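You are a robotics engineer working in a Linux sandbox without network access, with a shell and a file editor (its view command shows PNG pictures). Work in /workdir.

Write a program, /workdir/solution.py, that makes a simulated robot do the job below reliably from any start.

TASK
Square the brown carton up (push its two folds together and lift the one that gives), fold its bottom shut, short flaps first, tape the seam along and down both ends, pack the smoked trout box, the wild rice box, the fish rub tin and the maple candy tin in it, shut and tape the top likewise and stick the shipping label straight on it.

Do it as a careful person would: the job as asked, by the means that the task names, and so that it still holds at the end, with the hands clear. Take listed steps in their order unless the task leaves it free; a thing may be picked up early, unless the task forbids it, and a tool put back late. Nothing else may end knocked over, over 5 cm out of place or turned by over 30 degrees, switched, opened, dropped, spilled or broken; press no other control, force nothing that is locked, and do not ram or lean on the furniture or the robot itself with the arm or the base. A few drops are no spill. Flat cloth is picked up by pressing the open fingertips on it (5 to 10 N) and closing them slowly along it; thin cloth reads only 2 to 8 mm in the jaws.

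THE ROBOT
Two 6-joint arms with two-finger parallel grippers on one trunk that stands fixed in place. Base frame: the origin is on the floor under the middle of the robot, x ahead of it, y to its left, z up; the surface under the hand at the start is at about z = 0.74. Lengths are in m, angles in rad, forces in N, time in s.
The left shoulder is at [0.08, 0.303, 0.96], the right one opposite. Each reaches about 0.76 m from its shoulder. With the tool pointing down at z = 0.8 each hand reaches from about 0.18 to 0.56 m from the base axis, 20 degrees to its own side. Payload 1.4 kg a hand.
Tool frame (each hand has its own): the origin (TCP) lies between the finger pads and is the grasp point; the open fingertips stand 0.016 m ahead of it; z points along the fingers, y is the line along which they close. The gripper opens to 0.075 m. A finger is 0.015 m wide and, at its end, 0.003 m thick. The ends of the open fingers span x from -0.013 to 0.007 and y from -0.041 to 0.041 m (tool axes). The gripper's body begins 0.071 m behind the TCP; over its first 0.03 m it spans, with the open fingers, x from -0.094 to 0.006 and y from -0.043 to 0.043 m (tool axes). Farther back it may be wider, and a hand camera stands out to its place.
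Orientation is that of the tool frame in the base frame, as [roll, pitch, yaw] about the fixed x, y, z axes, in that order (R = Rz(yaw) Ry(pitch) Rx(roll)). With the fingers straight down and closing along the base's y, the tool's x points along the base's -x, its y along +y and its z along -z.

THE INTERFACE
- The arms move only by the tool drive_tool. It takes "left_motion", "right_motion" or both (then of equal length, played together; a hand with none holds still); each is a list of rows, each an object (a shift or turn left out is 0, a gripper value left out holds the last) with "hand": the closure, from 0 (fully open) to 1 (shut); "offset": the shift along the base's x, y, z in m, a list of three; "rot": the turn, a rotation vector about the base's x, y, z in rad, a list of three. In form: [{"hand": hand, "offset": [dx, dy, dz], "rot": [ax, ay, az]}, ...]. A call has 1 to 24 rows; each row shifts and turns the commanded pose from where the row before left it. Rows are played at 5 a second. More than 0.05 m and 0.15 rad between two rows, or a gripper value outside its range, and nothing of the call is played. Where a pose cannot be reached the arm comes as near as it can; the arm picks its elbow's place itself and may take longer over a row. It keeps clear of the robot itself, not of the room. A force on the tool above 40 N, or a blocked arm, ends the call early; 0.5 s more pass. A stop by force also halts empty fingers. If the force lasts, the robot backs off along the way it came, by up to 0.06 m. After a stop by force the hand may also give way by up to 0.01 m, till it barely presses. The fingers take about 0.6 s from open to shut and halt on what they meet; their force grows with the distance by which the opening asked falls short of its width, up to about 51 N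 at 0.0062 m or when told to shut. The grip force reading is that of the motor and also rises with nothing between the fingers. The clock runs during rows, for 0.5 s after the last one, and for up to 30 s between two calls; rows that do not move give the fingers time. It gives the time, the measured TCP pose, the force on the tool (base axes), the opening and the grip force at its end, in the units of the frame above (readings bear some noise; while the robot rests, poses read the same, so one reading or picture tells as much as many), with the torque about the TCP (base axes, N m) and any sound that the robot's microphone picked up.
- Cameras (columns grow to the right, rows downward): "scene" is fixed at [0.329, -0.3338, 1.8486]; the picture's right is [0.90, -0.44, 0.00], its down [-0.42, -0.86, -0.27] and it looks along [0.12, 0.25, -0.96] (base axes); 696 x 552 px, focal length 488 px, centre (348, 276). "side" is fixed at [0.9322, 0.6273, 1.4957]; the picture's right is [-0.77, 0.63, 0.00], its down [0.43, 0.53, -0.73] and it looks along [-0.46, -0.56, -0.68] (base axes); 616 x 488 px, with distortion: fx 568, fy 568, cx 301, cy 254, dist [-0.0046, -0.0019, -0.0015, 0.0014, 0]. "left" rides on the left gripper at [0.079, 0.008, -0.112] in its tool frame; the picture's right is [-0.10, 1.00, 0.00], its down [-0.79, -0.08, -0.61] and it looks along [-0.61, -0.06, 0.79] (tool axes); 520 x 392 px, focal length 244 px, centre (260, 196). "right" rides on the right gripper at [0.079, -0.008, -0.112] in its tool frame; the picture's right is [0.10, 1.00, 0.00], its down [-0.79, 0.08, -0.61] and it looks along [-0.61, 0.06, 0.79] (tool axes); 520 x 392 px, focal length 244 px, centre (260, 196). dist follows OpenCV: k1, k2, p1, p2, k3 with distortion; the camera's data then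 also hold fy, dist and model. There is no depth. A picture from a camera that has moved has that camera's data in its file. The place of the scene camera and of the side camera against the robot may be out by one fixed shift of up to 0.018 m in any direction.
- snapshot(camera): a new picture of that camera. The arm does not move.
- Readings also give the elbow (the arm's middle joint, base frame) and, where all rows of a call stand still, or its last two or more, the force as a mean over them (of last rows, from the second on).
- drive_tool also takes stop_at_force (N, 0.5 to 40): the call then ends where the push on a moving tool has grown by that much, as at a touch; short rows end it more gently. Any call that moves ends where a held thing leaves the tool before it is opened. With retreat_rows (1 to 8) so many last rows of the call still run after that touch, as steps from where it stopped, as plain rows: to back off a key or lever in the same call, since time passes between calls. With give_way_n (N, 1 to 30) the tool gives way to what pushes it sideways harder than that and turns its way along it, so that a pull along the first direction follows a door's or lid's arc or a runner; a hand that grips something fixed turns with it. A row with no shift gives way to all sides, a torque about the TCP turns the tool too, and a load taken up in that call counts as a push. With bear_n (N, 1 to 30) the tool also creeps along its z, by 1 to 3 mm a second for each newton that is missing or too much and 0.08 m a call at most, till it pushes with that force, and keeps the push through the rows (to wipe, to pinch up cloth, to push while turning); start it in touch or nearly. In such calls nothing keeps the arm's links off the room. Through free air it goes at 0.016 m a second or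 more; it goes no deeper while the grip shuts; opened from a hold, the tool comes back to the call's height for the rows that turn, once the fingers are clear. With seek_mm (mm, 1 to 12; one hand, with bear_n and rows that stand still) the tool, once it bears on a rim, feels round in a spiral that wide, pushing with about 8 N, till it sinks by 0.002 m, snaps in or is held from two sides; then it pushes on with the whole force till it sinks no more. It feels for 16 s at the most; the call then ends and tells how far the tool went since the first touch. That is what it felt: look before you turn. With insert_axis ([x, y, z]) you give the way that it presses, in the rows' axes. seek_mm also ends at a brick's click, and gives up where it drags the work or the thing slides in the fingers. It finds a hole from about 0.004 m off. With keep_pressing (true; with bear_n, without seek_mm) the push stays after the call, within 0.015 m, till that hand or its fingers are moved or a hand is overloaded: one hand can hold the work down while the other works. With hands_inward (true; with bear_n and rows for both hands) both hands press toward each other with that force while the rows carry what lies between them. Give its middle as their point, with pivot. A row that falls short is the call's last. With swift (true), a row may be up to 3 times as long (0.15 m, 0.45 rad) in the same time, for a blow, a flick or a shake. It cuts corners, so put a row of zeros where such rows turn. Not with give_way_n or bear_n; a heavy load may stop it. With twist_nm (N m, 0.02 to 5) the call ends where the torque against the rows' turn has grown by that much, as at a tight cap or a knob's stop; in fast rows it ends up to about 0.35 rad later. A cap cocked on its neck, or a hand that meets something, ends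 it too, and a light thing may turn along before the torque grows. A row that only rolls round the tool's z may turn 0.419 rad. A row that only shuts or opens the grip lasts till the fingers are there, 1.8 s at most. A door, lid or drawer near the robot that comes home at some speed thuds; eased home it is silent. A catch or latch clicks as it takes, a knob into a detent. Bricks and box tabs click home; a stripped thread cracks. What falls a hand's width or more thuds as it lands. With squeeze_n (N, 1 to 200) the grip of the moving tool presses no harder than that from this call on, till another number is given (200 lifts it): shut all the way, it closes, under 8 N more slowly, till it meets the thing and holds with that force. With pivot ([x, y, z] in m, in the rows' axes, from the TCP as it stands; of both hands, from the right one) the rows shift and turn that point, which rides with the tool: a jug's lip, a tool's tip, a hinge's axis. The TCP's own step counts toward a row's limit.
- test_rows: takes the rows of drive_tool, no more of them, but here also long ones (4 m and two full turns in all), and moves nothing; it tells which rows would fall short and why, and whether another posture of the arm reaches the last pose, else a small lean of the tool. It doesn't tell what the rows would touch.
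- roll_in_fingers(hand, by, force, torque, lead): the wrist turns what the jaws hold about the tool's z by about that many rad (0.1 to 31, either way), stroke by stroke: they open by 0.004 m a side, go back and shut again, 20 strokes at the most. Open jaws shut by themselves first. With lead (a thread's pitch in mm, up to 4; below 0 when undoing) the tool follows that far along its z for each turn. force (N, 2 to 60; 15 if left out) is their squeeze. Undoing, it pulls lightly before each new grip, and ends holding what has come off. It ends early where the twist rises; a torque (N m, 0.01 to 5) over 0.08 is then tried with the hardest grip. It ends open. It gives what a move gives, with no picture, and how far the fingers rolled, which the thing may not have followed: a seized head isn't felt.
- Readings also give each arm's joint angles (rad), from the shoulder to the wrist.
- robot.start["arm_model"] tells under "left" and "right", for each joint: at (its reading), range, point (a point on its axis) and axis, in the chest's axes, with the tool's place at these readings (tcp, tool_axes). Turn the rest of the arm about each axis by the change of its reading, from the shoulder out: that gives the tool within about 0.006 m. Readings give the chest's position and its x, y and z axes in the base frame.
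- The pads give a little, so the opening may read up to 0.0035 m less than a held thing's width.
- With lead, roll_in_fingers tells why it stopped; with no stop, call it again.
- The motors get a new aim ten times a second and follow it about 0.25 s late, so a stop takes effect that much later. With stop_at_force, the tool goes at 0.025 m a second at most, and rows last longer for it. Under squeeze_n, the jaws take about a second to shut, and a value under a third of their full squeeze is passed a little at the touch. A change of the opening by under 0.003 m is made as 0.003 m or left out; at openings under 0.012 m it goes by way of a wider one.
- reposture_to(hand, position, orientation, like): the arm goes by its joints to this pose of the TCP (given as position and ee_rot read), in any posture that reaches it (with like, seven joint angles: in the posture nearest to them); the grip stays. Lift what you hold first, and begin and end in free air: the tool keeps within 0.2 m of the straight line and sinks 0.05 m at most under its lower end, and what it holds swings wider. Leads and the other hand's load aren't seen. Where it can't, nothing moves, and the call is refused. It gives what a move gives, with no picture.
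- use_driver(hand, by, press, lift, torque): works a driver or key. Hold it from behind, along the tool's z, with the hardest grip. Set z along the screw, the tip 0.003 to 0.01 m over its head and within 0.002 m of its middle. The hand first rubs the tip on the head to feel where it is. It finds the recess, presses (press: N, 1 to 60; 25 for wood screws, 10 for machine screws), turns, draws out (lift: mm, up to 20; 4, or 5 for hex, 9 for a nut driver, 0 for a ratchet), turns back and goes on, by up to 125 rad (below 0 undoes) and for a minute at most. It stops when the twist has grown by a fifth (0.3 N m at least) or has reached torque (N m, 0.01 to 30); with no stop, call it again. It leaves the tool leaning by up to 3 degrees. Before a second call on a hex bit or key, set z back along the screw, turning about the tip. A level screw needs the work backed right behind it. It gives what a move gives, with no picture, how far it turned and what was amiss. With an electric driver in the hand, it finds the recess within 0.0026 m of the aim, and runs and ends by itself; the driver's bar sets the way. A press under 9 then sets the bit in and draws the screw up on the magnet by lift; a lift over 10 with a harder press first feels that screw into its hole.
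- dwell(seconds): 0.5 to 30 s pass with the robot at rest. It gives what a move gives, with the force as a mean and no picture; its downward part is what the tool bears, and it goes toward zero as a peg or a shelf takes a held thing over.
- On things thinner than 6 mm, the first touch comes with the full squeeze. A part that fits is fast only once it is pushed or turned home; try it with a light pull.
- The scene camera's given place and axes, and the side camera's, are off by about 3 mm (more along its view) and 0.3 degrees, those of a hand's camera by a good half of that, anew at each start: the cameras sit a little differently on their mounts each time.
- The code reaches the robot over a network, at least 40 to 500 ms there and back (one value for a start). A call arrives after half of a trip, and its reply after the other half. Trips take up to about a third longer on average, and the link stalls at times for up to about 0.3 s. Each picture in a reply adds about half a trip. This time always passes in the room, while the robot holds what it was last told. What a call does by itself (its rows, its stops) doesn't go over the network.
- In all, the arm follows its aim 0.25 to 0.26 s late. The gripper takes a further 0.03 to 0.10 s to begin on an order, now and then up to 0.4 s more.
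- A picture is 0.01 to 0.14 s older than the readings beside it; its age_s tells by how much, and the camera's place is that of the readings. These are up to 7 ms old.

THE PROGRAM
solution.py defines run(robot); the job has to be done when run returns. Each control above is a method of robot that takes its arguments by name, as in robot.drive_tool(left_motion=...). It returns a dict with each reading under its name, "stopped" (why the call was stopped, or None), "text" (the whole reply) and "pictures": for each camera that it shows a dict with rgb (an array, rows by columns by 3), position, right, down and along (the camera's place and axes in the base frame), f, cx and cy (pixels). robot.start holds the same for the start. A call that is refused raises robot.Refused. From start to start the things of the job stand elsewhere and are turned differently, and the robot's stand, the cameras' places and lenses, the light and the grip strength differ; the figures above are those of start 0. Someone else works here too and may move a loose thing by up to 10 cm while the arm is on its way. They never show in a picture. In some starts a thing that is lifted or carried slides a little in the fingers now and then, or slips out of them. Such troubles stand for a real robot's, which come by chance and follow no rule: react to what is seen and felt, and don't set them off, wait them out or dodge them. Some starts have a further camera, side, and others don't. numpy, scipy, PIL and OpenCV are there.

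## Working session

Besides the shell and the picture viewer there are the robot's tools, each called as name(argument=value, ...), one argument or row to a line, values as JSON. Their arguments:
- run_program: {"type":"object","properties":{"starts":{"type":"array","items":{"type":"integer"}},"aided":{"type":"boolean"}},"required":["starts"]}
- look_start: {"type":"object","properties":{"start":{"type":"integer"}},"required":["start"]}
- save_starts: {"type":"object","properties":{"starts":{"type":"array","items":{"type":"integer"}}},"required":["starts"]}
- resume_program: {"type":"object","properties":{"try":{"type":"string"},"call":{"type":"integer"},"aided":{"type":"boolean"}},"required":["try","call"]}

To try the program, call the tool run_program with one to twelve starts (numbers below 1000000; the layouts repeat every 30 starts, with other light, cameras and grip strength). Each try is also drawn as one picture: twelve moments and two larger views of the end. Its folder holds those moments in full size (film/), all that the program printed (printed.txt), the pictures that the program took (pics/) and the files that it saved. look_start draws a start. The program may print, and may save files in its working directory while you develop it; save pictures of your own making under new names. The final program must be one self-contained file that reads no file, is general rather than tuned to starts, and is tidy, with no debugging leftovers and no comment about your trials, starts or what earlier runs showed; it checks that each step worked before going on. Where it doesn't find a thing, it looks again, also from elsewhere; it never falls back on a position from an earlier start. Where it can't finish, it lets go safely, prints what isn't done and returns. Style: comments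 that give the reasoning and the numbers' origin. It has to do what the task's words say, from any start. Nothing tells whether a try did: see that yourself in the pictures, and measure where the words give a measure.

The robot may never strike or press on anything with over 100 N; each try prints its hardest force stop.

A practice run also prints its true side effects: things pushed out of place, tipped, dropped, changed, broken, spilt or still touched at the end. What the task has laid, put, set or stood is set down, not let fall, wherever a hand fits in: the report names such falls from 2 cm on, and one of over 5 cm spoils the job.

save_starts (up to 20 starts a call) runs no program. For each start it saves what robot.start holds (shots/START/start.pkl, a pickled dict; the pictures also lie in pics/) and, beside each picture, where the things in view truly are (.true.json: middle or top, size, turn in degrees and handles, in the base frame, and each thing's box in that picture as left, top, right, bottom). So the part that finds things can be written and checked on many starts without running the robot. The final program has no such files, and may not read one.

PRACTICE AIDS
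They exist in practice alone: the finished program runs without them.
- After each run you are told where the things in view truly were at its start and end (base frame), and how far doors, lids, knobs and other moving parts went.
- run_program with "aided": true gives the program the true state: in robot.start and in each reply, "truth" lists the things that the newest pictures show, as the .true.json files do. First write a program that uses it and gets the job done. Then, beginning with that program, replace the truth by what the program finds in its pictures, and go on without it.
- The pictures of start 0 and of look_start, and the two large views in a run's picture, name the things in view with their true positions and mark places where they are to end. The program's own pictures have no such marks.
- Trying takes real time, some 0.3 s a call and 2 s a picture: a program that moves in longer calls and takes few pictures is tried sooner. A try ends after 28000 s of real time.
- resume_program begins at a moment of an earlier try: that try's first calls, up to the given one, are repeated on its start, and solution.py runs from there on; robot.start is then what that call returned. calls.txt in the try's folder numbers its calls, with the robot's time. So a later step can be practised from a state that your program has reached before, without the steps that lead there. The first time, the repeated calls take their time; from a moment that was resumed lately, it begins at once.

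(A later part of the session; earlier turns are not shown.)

View /workdir/v/m.png

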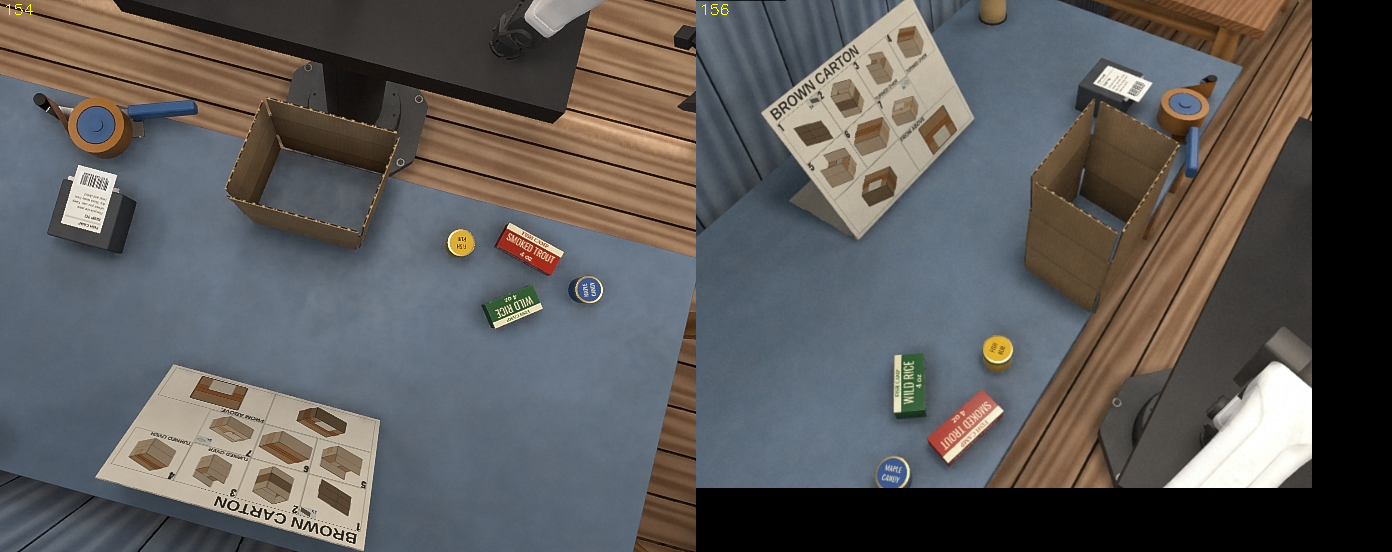

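```bash
cd /workdir && sed -n 1,150p parts/40_vision.py
```

```text
# ---------------------------------------------------------------- finding things

# Where a thing is: its reference point on the table and its heading.
Place = namedtuple("Place", "p heading")
Good = namedtuple("Good", "name colour length width height")
TROUT = Good("smoked trout box", "red", 0.12, 0.052, 0.028)
RICE = Good("wild rice box", "green", 0.10, 0.05, 0.036)
FISH_RUB = Good("fish rub tin", "yellow", 0.053, 0.053, 0.039)
MAPLE = Good("maple candy tin", "blue", 0.053, 0.053, 0.039)
GOODS = (TROUT, RICE, FISH_RUB, MAPLE)

# The carton: half its length and width, the height of its walls, the depth of its flaps.
HALF_L, HALF_W, WALL, FLAP = 0.11, 0.08, 0.101, 0.08
FLAT_HALF = (WALL / 2 + FLAP, HALF_L + HALF_W)

# The gun lying on its side, from its handle's middle, with x towards the roller.
GUN_AXIS = TABLE + 0.029
ROLL, ROLLER = vec(0.131, 0.027, 0), vec(0.238, -0.033, 0)
LABEL_HEIGHT = TABLE + 0.075


def log_colours(view, blur=1.0):
    """Logarithms turn a change of light into a mere offset. The 8 calms the grain in the dark."""
    return np.log(cv2.GaussianBlur(view.rgb.astype(np.float32), (0, 0), blur) + 8)


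class Colours:
    """A view's colours against the blue table's, which takes out the cast and the exposure."""

    def __init__(self, view):
        logs = log_colours(view, 0.7)
        x, y = np.meshgrid(np.linspace(0.33, 0.75, 40), np.linspace(-0.62, 0.62, 100))
        table = sample(logs, view.project(np.stack([x, y, 0 * x + TABLE], -1))).reshape(-1, 3)
        table = table[(table[:, 2] - table[:, 0] > 0.1) & (table[:, 0] > math.log(50))]
        logs -= np.median(table, 0) if len(table) else np.median(logs, (0, 1))
        warm, light = logs[..., 0] - logs[..., 2], logs.mean(-1)
        green = logs[..., 1] - (logs[..., 0] + logs[..., 2]) / 2
        self.light = light
        # Each bound lies between the two colours that it parts. Grey is at a warmth of 0.25.
        table = (np.abs(warm) < 0.13) & (np.abs(green) < 0.06) & (np.abs(light + 0.15) < 0.45)
        # White print on blue blends to the table's colour, but only in thin lines.
        self.table = cv2.morphologyEx(table.astype(np.uint8), cv2.MORPH_OPEN, np.ones((5, 5), np.uint8)) > 0
        # Glare pales a colour but leaves its hue: red is at 5 degrees, the tape roll 30, the
        # carton 33, yellow 45, green 123 and blue -142. The table has a fullness of 0.22.
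        r, g, b = np.moveaxis(np.exp(logs + vec(-0.125, 0, 0.125)), -1, 0)
        hue = np.degrees(np.arctan2(math.sqrt(3) * (g - b), 2 * r - g - b))
        full = 1 - np.minimum(np.minimum(r, g), b) / np.maximum(np.maximum(r, g), b)
        self.blue = (np.abs(hue + 142) < 20) & (full > 0.33)
        self.red = (np.abs(hue) < 17) & (full > 0.35)
        self.green = (np.abs(hue - 120) < 45) & (full > 0.12) & (light > -1.1)
        self.yellow = (np.abs(hue - 50) < 10) & (full > 0.5)
        self.tan = (np.abs(hue - 30) < 10) & (full > 0.28)
        self.orange = self.tan & (full > 0.56)
        self.brown = self.tan & ~self.orange
        self.white = (light > 0.33) & (warm < 0.48)
        self.dark = (light < -0.1) & (warm > 0.1) & (warm < 0.5) & (np.abs(green) < 0.08)


def sample(image, pixels):
    pixels = pixels.astype(np.float32)
    return cv2.remap(image.astype(np.float32), pixels[..., 0], pixels[..., 1], cv2.INTER_LINEAR)


def block(half_x, half_y, bottom, top):
    return np.array(list(itertools.product((-half_x, half_x), (-half_y, half_y), (bottom, top))))


def drum(radius, bottom, top):
    return np.array([at_height(ahead(a) * radius, z) for a in range(0, 360, 24) for z in (bottom, top)])


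def is_tin(good):
    return good.length == good.width


def shape_of(good):
    """A shape is a list of convex solids, each given by its corners."""
    if is_tin(good):
        return [drum(good.width / 2, 0, good.height)]
    return [block(good.length / 2, good.width / 2, 0, good.height)]


GUN_SHAPE = [block(0.066, 0.012, 0.016, 0.042) + X * 0.005, drum(0.055, 0.005, 0.053) + ROLL]
LABEL_SHAPE = [block(0.057, 0.038, LABEL_HEIGHT - TABLE, LABEL_HEIGHT - TABLE)]
FEEDER_PLAN = LABEL_SHAPE + [block(0.06, 0.062, 0, 0) + X * 0.026]
FLAT_SHAPE = [block(*FLAT_HALF, 0.001, 0.01)]


def placed(shape, x, y, heading):
    R = turn(Z, heading)
    return [solid @ R.T + (x, y, TABLE) for solid in shape]


def put(shape, place):
    return placed(shape, *place.p[:2], place.heading)


def outline(view, solids):
    """The solids' picture: a window of the view, and how much of each pixel in it they cover."""
    pixels = [np.clip(view.project(solid), -2000, 2000) for solid in solids]
    size = view.rgb.shape[1::-1]
    low = np.clip(np.vstack(pixels).min(0) - 1, 0, np.subtract(size, 1)).astype(int)
    high = np.clip(np.vstack(pixels).max(0) + 3, low + 1, size).astype(int)
    mask = np.zeros((high - low)[::-1], np.uint8)
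    for corners in pixels:
        cv2.fillConvexPoly(mask, cv2.convexHull(((corners - low) * 16).astype(np.int32)), 255, cv2.LINE_AA, 4)
    return np.s_[low[1]:high[1], low[0]:high[0]], mask * np.float32(1 / 255)


def covered(view, image, solids):
    window, mask = outline(view, solids)
    return float((image[window] * mask).sum())


def share(view, image, solids):
    """The mean of an image over the solids, counting what is outside the view as nothing."""
    whole = max(cv2.contourArea(cv2.convexHull(view.project(solid).astype(np.float32))) for solid in solids)
    return covered(view, image, solids) / max(outline(view, solids)[1].sum(), whole, 1)


def climb(score, start, steps, halvings=5):
    """Pattern search for a maximum, in ever smaller steps."""
    best, value = np.array(start, float), score(start)
    for size in 0.5 ** np.arange(halvings):
        for _ in range(30):
            before = value
            for step in np.vstack([np.diag(steps), -np.diag(steps)]) * size:
                trial = score(best + step)
                if trial > value:
                    best, value = best + step, trial
            if value == before:
                break
    return best, value


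def fit_shape(view, evidence, shape, seed, headings):
    """The place near seed where the shape covers most evidence, tried from several headings."""
    evidence = cv2.GaussianBlur(evidence.astype(np.float32), (0, 0), 1.0)

    def score(pose):
        return covered(view, evidence, placed(shape, *pose))

    starts = sorted(((*seed(heading)[:2], heading) for heading in headings), key=score)[-2:]
    (x, y, heading), _ = max((climb(score, start, (0.008, 0.008, 6)) for start in starts), key=lambda r: r[1])
    return Place(vec(x, y, TABLE), heading)


def blobs(view, mask, z, least, gap=0.012):
    """The middles at height z of a mask's patches on the table, largest first. least is in m2."""
    pixel = norm(view.p - view.on_plane(view.centre, z)) / view.f
```

```bash
cd /workdir && ls parts && cat parts/80* 
```

```text
00_head.py
10_geometry.py
20_motion.py
30_calibration.py
40_vision.py
45_carton_vision.py
50_room.py
60_clear.py
70_erect.py
75_flaps.py
80_tape.py
85_pack.py
88_label.py
90_run.py
# ---------------------------------------------------------------- taping

ROLLER_RADIUS = 0.012
END_WALL = HALF_L + CARD + ROLLER_RADIUS  # the roller's axis, when it is on an end wall
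CORE, CORE_RADIUS = vec(0.0725, -0.026, -0.028), 0.034  # the roll's core, in the tool's frame
LEFT_WAITS = Way(vec(0.44, 0.42, 1.1), down(-10, 45), 1, ZERO)  # over the goods, clear of the gun


def gun_at(box, along, up, slope, forward_push=0.0, up_push=0.0):
    """The roller's axis over the seam; the handle leads it, rising from the level by slope."""
    to_roller = -turn(box.across, slope) @ box.along
    gun = frame(-box.across, to_roller)
    return Way(box.at(0, along, up) + gun @ (vec(TAPING_GRIP, 0, 0.002) - ROLLER), gun @ down(180), None,
               box.along * forward_push + Z * up_push)


def gun_seat(rig):
    """How the gun has slid and tilted in the fingers: its shift in the tool's frame, and the tilt.

    The hand's camera sees the roll's core from close by, as a black ring between the blue hub and
    the brown tape. Tilting makes an ellipse of it. None if there is no such ring.
    """
    view, (p, R) = rig.look("right"), rig.right.pose()
    hub, radii = np.maximum(view.project(p + R @ (CORE - X * 0.005)), 5), np.arange(0, 260, 0.5)
    spokes = hub + np.array([np.outer(radii, ahead(angle)[:2]) for angle in range(4, 177, 3)])
    logs = sample(log_colours(view), spokes)
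    to_tape = radii[np.argmax(logs[..., 0] - logs[..., 2] > 0.3, 1), None] - radii
    darkest = np.argmin(np.where((to_tape > -2.5) & (to_tape < 15), logs.max(-1), np.inf), 1)
    bearings = view.bearings(spokes[np.arange(len(spokes)), darkest]) @ view.R.T

    def misses(x):
        axes = R @ spin(Y * x[3])
        eye, rays = (view.p - p) @ axes - CORE - x[:3], bearings @ axes
        return np.linalg.norm(eye[:2] - eye[2] * rays[:, :2] / rays[:, 2:], axis=1) - CORE_RADIUS

    fit = optimize.least_squares(misses, np.zeros(4), x_scale=(1, 1, 1, 10), loss="cauchy", f_scale=0.0003)
    if np.mean(np.abs(fit.fun) < 0.0005) < 0.7 or norm(fit.x[:3]) > 0.03:
        return None
    return fit.x[:3] * (1, 0, 1), math.degrees(fit.x[3])  # the jaws centre it along y


def beside_carton(bench):
    return gun_at(Box(bench.carton, 0.9), -0.33, 0, 60)


def fetch_gun(rig, bench):
    """Bring the gun upright beside the carton and return its seat. A gun that sits askew is taken anew."""
    def straight_seat():
        seat = has_gun(rig) and gun_seat(rig)
        return seat if seat and abs(seat[1]) < 10 else None

    for _ in range(4):
        take_gun(rig, bench)
        if not straight_seat():  # it is not carried any higher like that
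            set_down(rig, "right", *rig.right.origin, 0.055)
            continue
        rig.right.contact = down(180).T @ (ROLLER - X * TAPING_GRIP)
        rig.move(right=beside_carton(bench), step=0.02, swivel=0.08)
        if seat := straight_seat():
            return seat
        lay_gun_down(rig, bench)
    raise Failed("the tape gun does not sit straight in the fingers")


def feel_slide(rig, bench):
    """How far the gun has slid out of the fingers: the hand is that much too high when the roller meets the table."""
    p, R = gun_at(Box(bench.carton, TABLE), -END_WALL - 0.05, ROLLER_RADIUS, 90)[:2]
    rig.move(right=Way(p + Z * 0.16, R))
    for up in np.arange(0.1, -0.03, -0.02):
        rig.move(right=Way(p + Z * up, R), step=0.01)
        if rig.right.lag()[2] > 0.015:
            break
    slide = max(rig.right.pose()[0][2] - p[2], 0)
    rig.move(right=[Way(p + Z * 0.16, R), beside_carton(bench)])
    return slide


def lay_gun_down(rig, bench):
    """From beside the carton. However the gun sits in the fingers, it is to lie on its stand."""
    if has_gun(rig):
        p, R = gun_hold(bench.stand, True)
        set_down(rig, "right", p - R[:, 0] * (0 if gun_seat(rig) else feel_slide(rig, bench)), R, 0.055, over=0.16)
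    else:
        let_go(rig, "right", 0.055)


def fingertip(box, up, press=0.0):
    """The left hand's shut fingers on the top, where its arm keeps farthest from the right one and the gun."""
    R = down(-10, 28, -22)
    return Way(tip_at(box.at(-0.012, 0.04, up), R), R, 1, -Z * press)


def fingertip_way_in(box):
    return [LEFT_WAITS, Way(box.at(0, 0.22, 0.21), down(-10, 45, -10)), Way(box.at(0, 0.06, 0.15), down(-10, 42, -18))]


def lay_tape(rig, bench, box, aside):
    """Up the right end, along the seam and down the left end.

    Tape sticks under some 6 N, and only with the roller within 15 mm of the seam. Pressed, the soft
    wrist brings the roller nearer to the robot than it is aimed, so it is aimed aside.
    """
    def roll(*pose, left=None, hold=0):
        way, (shift, tilt) = gun_at(box, *pose), seat
        p = way.p - way.R @ shift + box.across * aside
        rig.move(left, way._replace(p=p, R=way.R @ turn(Y, -tilt)), 0.012, 0.07, hold)
        if not has_gun(rig) or rig.right.lag()[2] > 0.035:  # it stands on something
            raise Stopped("the tape gun slipped")

    away = [(0, 0.14)]  # along and up: the flaps follow the left hand until tape holds them
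    try:
        seat = fetch_gun(rig, bench)
        rig.move(right=[gun_at(Box(bench.carton, 0.9), -0.18, -0.04, 93), gun_at(box, -END_WALL - 0.03, -0.055, 93)],
                 step=0.025, swivel=0.09)
        roll(-END_WALL - 0.022, -0.062, 93)
        rig.settle("right")
        roll(-END_WALL, -0.062, 93)
        # Rolled upwards, the soft wrist would turn and lose the push, so the roller dabs the wall.
        # The left hand's press on the seam keeps the carton from sliding.
        for up in (-0.062, -0.049, -0.036, -0.023, -0.011):
            roll(-END_WALL, up, 93, 1)
            roll(-END_WALL, up, 93, 10, -3.5, left=Way(push=-18 * Z - 4 * box.along), hold=1)
            roll(-END_WALL, up, 93, 1, left=Way(push=-18 * Z))
        # Pressed, the roller would not climb the edge; lifted over it, it draws the tape tight there.
        roll(-END_WALL, 0, 86, 1, 1)
        roll(-0.118, 0.02, 80)
        roll(-0.095, 0.018, 75)
        for along in (-0.095, -0.07, -0.04):
            roll(along, ROLLER_RADIUS, 75, 0.5, -9)
        away = [(0.02, 0.015), (0.14, 0.05)]
    finally:
        p = rig.left.p
        rig.move(left=[Way(push=ZERO), *(Way(p + box.along * along + Z * up) for along, up in away), LEFT_WAITS])
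    # The handle sinks as it goes: upright, the blade would cut.
    roll(0.028, ROLLER_RADIUS, 58, 0.5, -8)
    # The tape snaps where the roller skips more than 0.06 m of the way, so it presses close to the edge.
    roll(0.097, ROLLER_RADIUS, 35, 0.5, -6.5)
    roll(0.114, 0.016, 25, 0.5)
    # Any lower, and the arm would be at full stretch, with its elbow down on the trunk.
    roll(END_WALL + 0.012, 0.011, 12)
    seat = gun_seat(rig) or seat
    roll(END_WALL + 0.012, -0.025, 12)
    rig.move(left=fingertip_way_in(box) + [fingertip(box, 0.03)], step=0.035)
    try:
        rig.settle("left")
        rig.move(left=[fingertip(box, 0), fingertip(box, 0, 12)], step=0.012)
        roll(END_WALL, -0.025, 12)
        roll(END_WALL, -0.025, 12, -6.5)
        roll(END_WALL, -0.064, 12, -6.5, -1)
        roll(END_WALL + 0.003, -0.064, 12)
    finally:
        rig.move(left=[fingertip(box, 0)] + fingertip_way_in(box)[::-1], step=0.035)
    # Drawn straight off the wall, the tape runs over the blade and parts within 0.1 m.
    for along, slope in ((0.008, 30), (0.023, 55), (0.063, 55), (0.113, 55)):
        roll(END_WALL + along, -0.062, slope)


def use_gun(rig, bench, box, aside):
    """Lay one strip, and lay the gun down again however far the strip got."""
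    arm, level_box = rig.right, Box(bench.carton, 0.9)
    try:
        lay_tape(rig, bench, box, aside)
    except Stopped as trouble:
        print(f"The strip is cut short, because {trouble}.")
        rig.move(right=Way(at_height(arm.p, max(arm.p[2], 0.95)), push=ZERO))
    if not has_gun(rig):
        arm.load = (ZERO, 0.0)
    along = (arm.p + arm.R @ arm.contact - box.origin) @ box.along
    over_the_top = ((0.2, 0, 60), (0.1, 0.045, 70), (0, 0.05, 75), (-0.22, 0.04, 75))
    way_back = [gun_at(level_box, *pose) for pose in over_the_top if pose[0] < along + 0.1]
    rig.move(right=way_back + [beside_carton(bench)], step=0.03, swivel=0.1)
    lay_gun_down(rig, bench)


def tape_contrast(view, box, points):
    """How much the colour at points of the seam differs from the bare card's to either side.

    The tape is 0.048 wide. It is fuller in colour than card, or it glares. A step in brightness
    alone may be a shadow, and counts 0.4 times.
    """
    colours = sample(log_colours(view), view.project([[p + box.across * a for p in points]
                                                      for a in (-0.05, -0.009, 0.009, 0.05)]))
    steps = colours[1:3, None] - colours[None, ::3]
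    return np.linalg.norm(steps - 0.6 * steps.mean(-1, keepdims=True), axis=-1).min((0, 1))


def is_taped(rig, box):
    """Look at the top from above and at each end with a hand. The bounds are half of tape's contrast."""
    top = tape_contrast(rig.look(), box, [box.at(0, along) for along in np.linspace(-0.098, 0.098, 13)])
    if np.count_nonzero(top > 0.04) < 11:
        return False
    looks = {hand: Way(box.at(0, side * 0.17), down(box.heading - 90 * side, 5), 0) for hand, side in SIDE.items()}
    rig.travel(**{hand: arm.swing(arm.raised(at_height(looks[hand].p, 0.99), *looks[hand][1:3])) + [looks[hand], Way(), Way()]
                  for hand, arm in rig.arms.items()})
    ends = [tape_contrast(rig.look(hand), box, [box.at(0, side * (HALF_L + CARD), -depth) for depth in (0.01, 0.02, 0.03, 0.04)])
            for hand, side in SIDE.items()]
    rig.travel(**{hand: arm.rise(0.99) for hand, arm in rig.arms.items()})
    return np.min(ends) > 0.15


def tape_seam(rig, bench, rim):
    """A strip that has not stuck all along gets another over it, aimed a little differently."""
    for aside in (0.007, 0.013, 0.002, 0.007):
        use_gun(rig, bench, hold_seam(rig, bench, rim), aside)
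        rig.park(*SIDE)
        bench.carton = see_shut(rig, bench.carton, rim + CARD)
        if is_taped(rig, Box(bench.carton, rim + CARD)):
            return
        rig.travel(left=rig.left.swing(LEFT_WAITS))
    raise Failed("the tape does not stick")


def shut_bottom(rig, bench):
    fold_shut(rig, bench, RIM_UPSIDE_DOWN)


def tape_bottom(rig, bench):
    tape_seam(rig, bench, RIM_UPSIDE_DOWN)


def shut_top(rig, bench):
    fold_shut(rig, bench, RIM_UPRIGHT)


def tape_top(rig, bench):
    tape_seam(rig, bench, RIM_UPRIGHT)
```

```bash
cd /workdir && cat parts/88* parts/45*
```

```text
# ---------------------------------------------------------------- the label

def label_tool(p, heading, dip):
    """Fingertips at p, one over the other, pointing along the heading; the camera is to their left."""
    R = frame(turn(ahead(heading + 90), dip) @ ahead(heading), ahead(heading + 90))
    return Way(tip_at(p, R), R)


def take_label(rig, bench):
    """Pinch the end that stands 24 mm out of the feeder, as flatly as the arm can, and draw it off."""
    arm = rig.right
    for _ in range(3):
        rig.park("right")
        label = find(rig, "shipping label", spot_label, "right", [bench.label.p])
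        along = ahead(label.heading)
        end = at_height(label.p, LABEL_HEIGHT) - along * 0.038
        dip = max(range(40, 71, 5), key=lambda dip: min(0.1, arm.margin(*label_tool(end, label.heading, dip)[:2])))
        p, R = label_tool(end, label.heading, dip)[:2]
        ready = p - R[:, 2] * 0.06
        rig.travel(right=arm.swing(arm.raised(ready + Z * 0.08, R, closure(0.04))) + [arm.raised(ready, R)])
        rig.settle("right")
        seen = spot_label(rig.look("right"))
        if not seen or norm(seen.p - label.p) < 0.012:
            rig.move(right=Way(p, R), step=0.012)
            rig.settle("right")
            # Its glue side sticks to the lower finger, so the hand rises as that finger comes in.
            rig.move(right=[Way(p + Z * up, R, grip) for up, grip in ((0.004, 0.7), (0.008, 0.85), (0.012, 1))], hold=3)
            rig.move(right=[arm.raised(p - along * back + Z * up, R) for back, up in ((0.02, 0.025), (0.03, 0.06), (0.03, 0.14))], step=0.012)
            return
        rig.move(right=arm.rise(0.98))
    raise Failed("the shipping label could not be taken")


def paper_on(view, top):
    """The pixels over the carton's top that are pale, and not the colour of card or tape."""
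    colours = Colours(view)
    window, mask = outline(view, top)
    over = np.zeros(colours.tan.shape, bool)
    over[window] = mask > 0.5
    return over & ~colours.tan & (colours.light > 0)


def is_labelled(view, bare, place, top):
    """The paper that is new since the top was bare has the label's size, and lies in line with the seam."""
    lid = put(shut(top), place)
    shape = [block(0.057, 0.038, top - TABLE, top - TABLE)]
    paper = cv2.morphologyEx(paper_on(view, lid).astype(np.uint8), cv2.MORPH_CLOSE, np.ones((7, 7), np.uint8)) > 0
    label = fit_shape(view, np.where(paper, ~bare, -1), shape, lambda _: place.p - ahead(place.heading) * 0.03, range(0, 180, 15))
    return share(view, paper, put(shape, label)) > 0.8 and abs(wrap(label.heading - place.heading - 90, 180)) < 10


def stick_label(rig, bench):
    """On the near flap, along the seam, as the leaflet shows it."""
    top, across = RIM_UPRIGHT + CARD, -0.034

    def see():
        bench.carton = see_shut(rig, bench.carton, top)
        return Box(bench.carton, top), put(shut(top), bench.carton)

    def held(along, up, dip=25):
        return label_tool(box.at(across, along, up), box.heading + 90, dip)

    rig.park(*SIDE)
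    box, lid = see()
    bare = paper_on(rig.look(), lid)  # glare on the tape
    for _ in range(3):
        take_label(rig, bench)
        rig.travel(right=rig.right.swing(held(-0.1, 0.13, 35), held(-0.035, 0.09)))
        if not still_there(rig, shut(top), bench.carton):
            box, lid = see()
            rig.move(right=held(-0.035, 0.09))
        # It is too thin to be felt in the jaws. Hanging from them, it hides a tenth of the top.
        view = rig.look()
        if share(view, paper_on(view, lid) & ~bare, lid) > 0.03:
            break
    else:
        raise Failed("the shipping label did not come off its feeder")
    rig.settle("right")
    # Its free end lands first. The lower finger's rib keeps the held end 15 mm up.
    rig.move(right=[held(-0.03, 0.06), held(-0.035, 0.045), held(-0.04, 0.03), held(-0.043, 0.015)], step=0.008)
    rig.move(left=rig.left.swing(LEFT_WAITS) + fingertip_way_in(box) + [fingertip(box, across, 0.028, 0.03)], step=0.035)
    rig.settle("left")
    rig.move(left=[fingertip(box, across, 0.028, 0), fingertip(box, across, 0.028, 0, 8)], step=0.012)
    rig.move(right=Way(grip=closure(0.011)))
    rig.move(right=[held(-0.055, 0.014), held(-0.085, 0.016), held(-0.115, 0.03)], step=0.008)
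    rig.travel(right=rig.right.rise(0.98))
    rig.park("right")
    for along in (0.003, -0.022, -0.045, 0.05):
        rig.move(left=[Way(push=ZERO), Way(rig.left.p + Z * 0.015), fingertip(box, across, along, 0.015),
                       fingertip(box, across, along, 0), fingertip(box, across, along, 0, 6)], step=0.015, hold=2)
    rig.move(left=[Way(push=ZERO)] + fingertip_way_in(box)[::-1], step=0.035)
    rig.park("left")
    if not is_labelled(rig.look(), bare, bench.carton, top):
        raise Failed("the shipping label is not straight on the carton")


def put_gun_back(rig, bench):
    """The carton now stands near where the gun lay, so it is first pushed to the left."""
    top = RIM_UPRIGHT + CARD
    rig.park(*SIDE)
    box = Box(see_shut(rig, bench.carton, top), TABLE + 0.05)
    R = down(box.heading + 90, 30)
    way = max(solid[:, 1].max() for solid in put(GUN_PLAN, bench.gun_home)) + 0.05 + HALF_L - box.origin[1]

    def pusher(along, up=0.0):
        return Way(tip_at(box.at(0, -HALF_L - 0.012 + along, up), R), R, 0)

    if way > 0:
        rig.travel(right=rig.right.swing(pusher(-0.03, 0.16)) + [pusher(-0.03)])
        rig.move(right=pusher(way + 0.02), step=0.012)
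        rig.move(right=[pusher(way - 0.02), rig.right.raised(*pusher(way - 0.04, 0.16)[:2])])
    move_gun(rig, bench, bench.gun_home)


def carton_evidence(view):
    """Card in any light counts for the carton and bare table against it; the rest may hide either."""
    colours = Colours(view)
    return np.where(colours.table, -1.0, colours.tan * table_in_view(view, colours))


def lying_tube(slant):
    """Squared up and still lying; slant is the short walls' angle from the table."""
    foot = block(FLAT_HALF[0], HALF_L + 0.002, 0, 0)
    return [np.vstack([foot, foot + turn(X, -slant) @ Y * -2 * HALF_W + Z * 0.004])]


def standing(rim, angles, skew=0.0):
    """The walls up to the rim, and the near, far, right and left flaps, folded in by angles."""
    sides = ((-X, HALF_W, HALF_L), (X, HALF_W, HALF_L), (-Y, HALF_L, HALF_W), (Y, HALF_L, HALF_W))
    solids = []
    for (out, distance, half), angle in zip(sides, angles):
        hinge = out * (distance + 0.001) + np.outer((-half, half), np.cross(Z, out)) + Z * (rim - TABLE)
        a = math.radians(angle)
        solids.append(np.vstack([hinge, hinge * (1, 1, 0)]))
        solids.append(np.vstack([hinge, hinge + FLAP * (Z * math.cos(a) - out * math.sin(a))]))
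    if rim < TABLE + WALL + FLAP / 2:  # upright, it has its bottom
        solids.append(block(HALF_W, HALF_L, 0, 0.008))
    return [solid + np.outer(solid[:, 0], Y) * math.radians(skew) for solid in solids]


def shut(top):
    return [block(HALF_W + 0.002, HALF_L + 0.002, 0, top - TABLE)]


def fit_carton(view, shape, guess, extras=(), spreads=(), reach=0.12):
    """Fit shape(*extras) near the guess. Each extra may stray by about its spread.

    Returns the place, the extras, and the share of the outline that is card less that which is table.
    """
    evidence = cv2.GaussianBlur(carton_evidence(view).astype(np.float32), (0, 0), 1.0)
    pixel = norm(view.p - guess.p) / view.f

    def score(x):
        strain = (((x[3:] - np.array(extras)) / spreads) ** 2).sum() if extras else 0
        return covered(view, evidence, placed(shape(*x[3:]), *x[:3])) * pixel ** 2 - 2e-5 * strain

    shifts = np.arange(-reach, reach + 0.001, 0.03)
    starts = [vec(guess.p[0] + dx, guess.p[1] + dy, guess.heading, *extras) for dx in shifts for dy in shifts]
    x, _ = climb(score, max(starts, key=score), (0.012, 0.012, 6, *spreads), halvings=6)
    return Place(vec(*x[:2], TABLE), x[2]), x[3:], share(view, evidence, placed(shape(*x[3:]), *x[:3]))


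def lookout_over(hand, p):
    """A pose, above all that stands on the table, from which the hand's camera sees p."""
    out = at_height(p - shoulder(hand), 0)
    reach = np.clip(norm(out) - 0.08, 0.2, 0.36)
    pitch = math.degrees(math.atan2(norm(out) - reach, 1.0 - TABLE))
    return Way(at_height(shoulder(hand) + unit(out) * reach, 1.0), down(heading_of(out), pitch), 0)


def find(rig, what, spot, hand, near=(), view=None):
    """Look from above; failing that, with the hand's camera, where it was and over its side."""
    found = spot(view or rig.look())
    others = [vec(x, y * SIDE[hand], TABLE) for x, y in ((0.45, 0.45), (0.3, 0.35), (0.6, 0.3), (0.35, 0.6))]
    for p in [*near, *others]:
        if not found:
            rig.travel(**{hand: rig.arms[hand].swing(lookout_over(hand, p)) + [Way(), Way()]})
            found = spot(rig.look(hand))
    rig.park(hand)
    if not found:
        raise Failed(f"the {what} is nowhere to be seen")
    return found


def still_there(rig, shape, place, camera="scene"):
    """Whatever hides part of a thing, bare table shows in its outline only if it was moved.

    Glare can look like table, so a place at which the thing was then found again is trusted.
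    """
    if any(norm(place.p - p) < 0.006 for p in rig.doubted):
        return True
    view = rig.look(camera)
    if share(view, Colours(view).table, put(shape, place)) < 0.12:
        return True
    rig.doubted.append(place.p)
    return False
```

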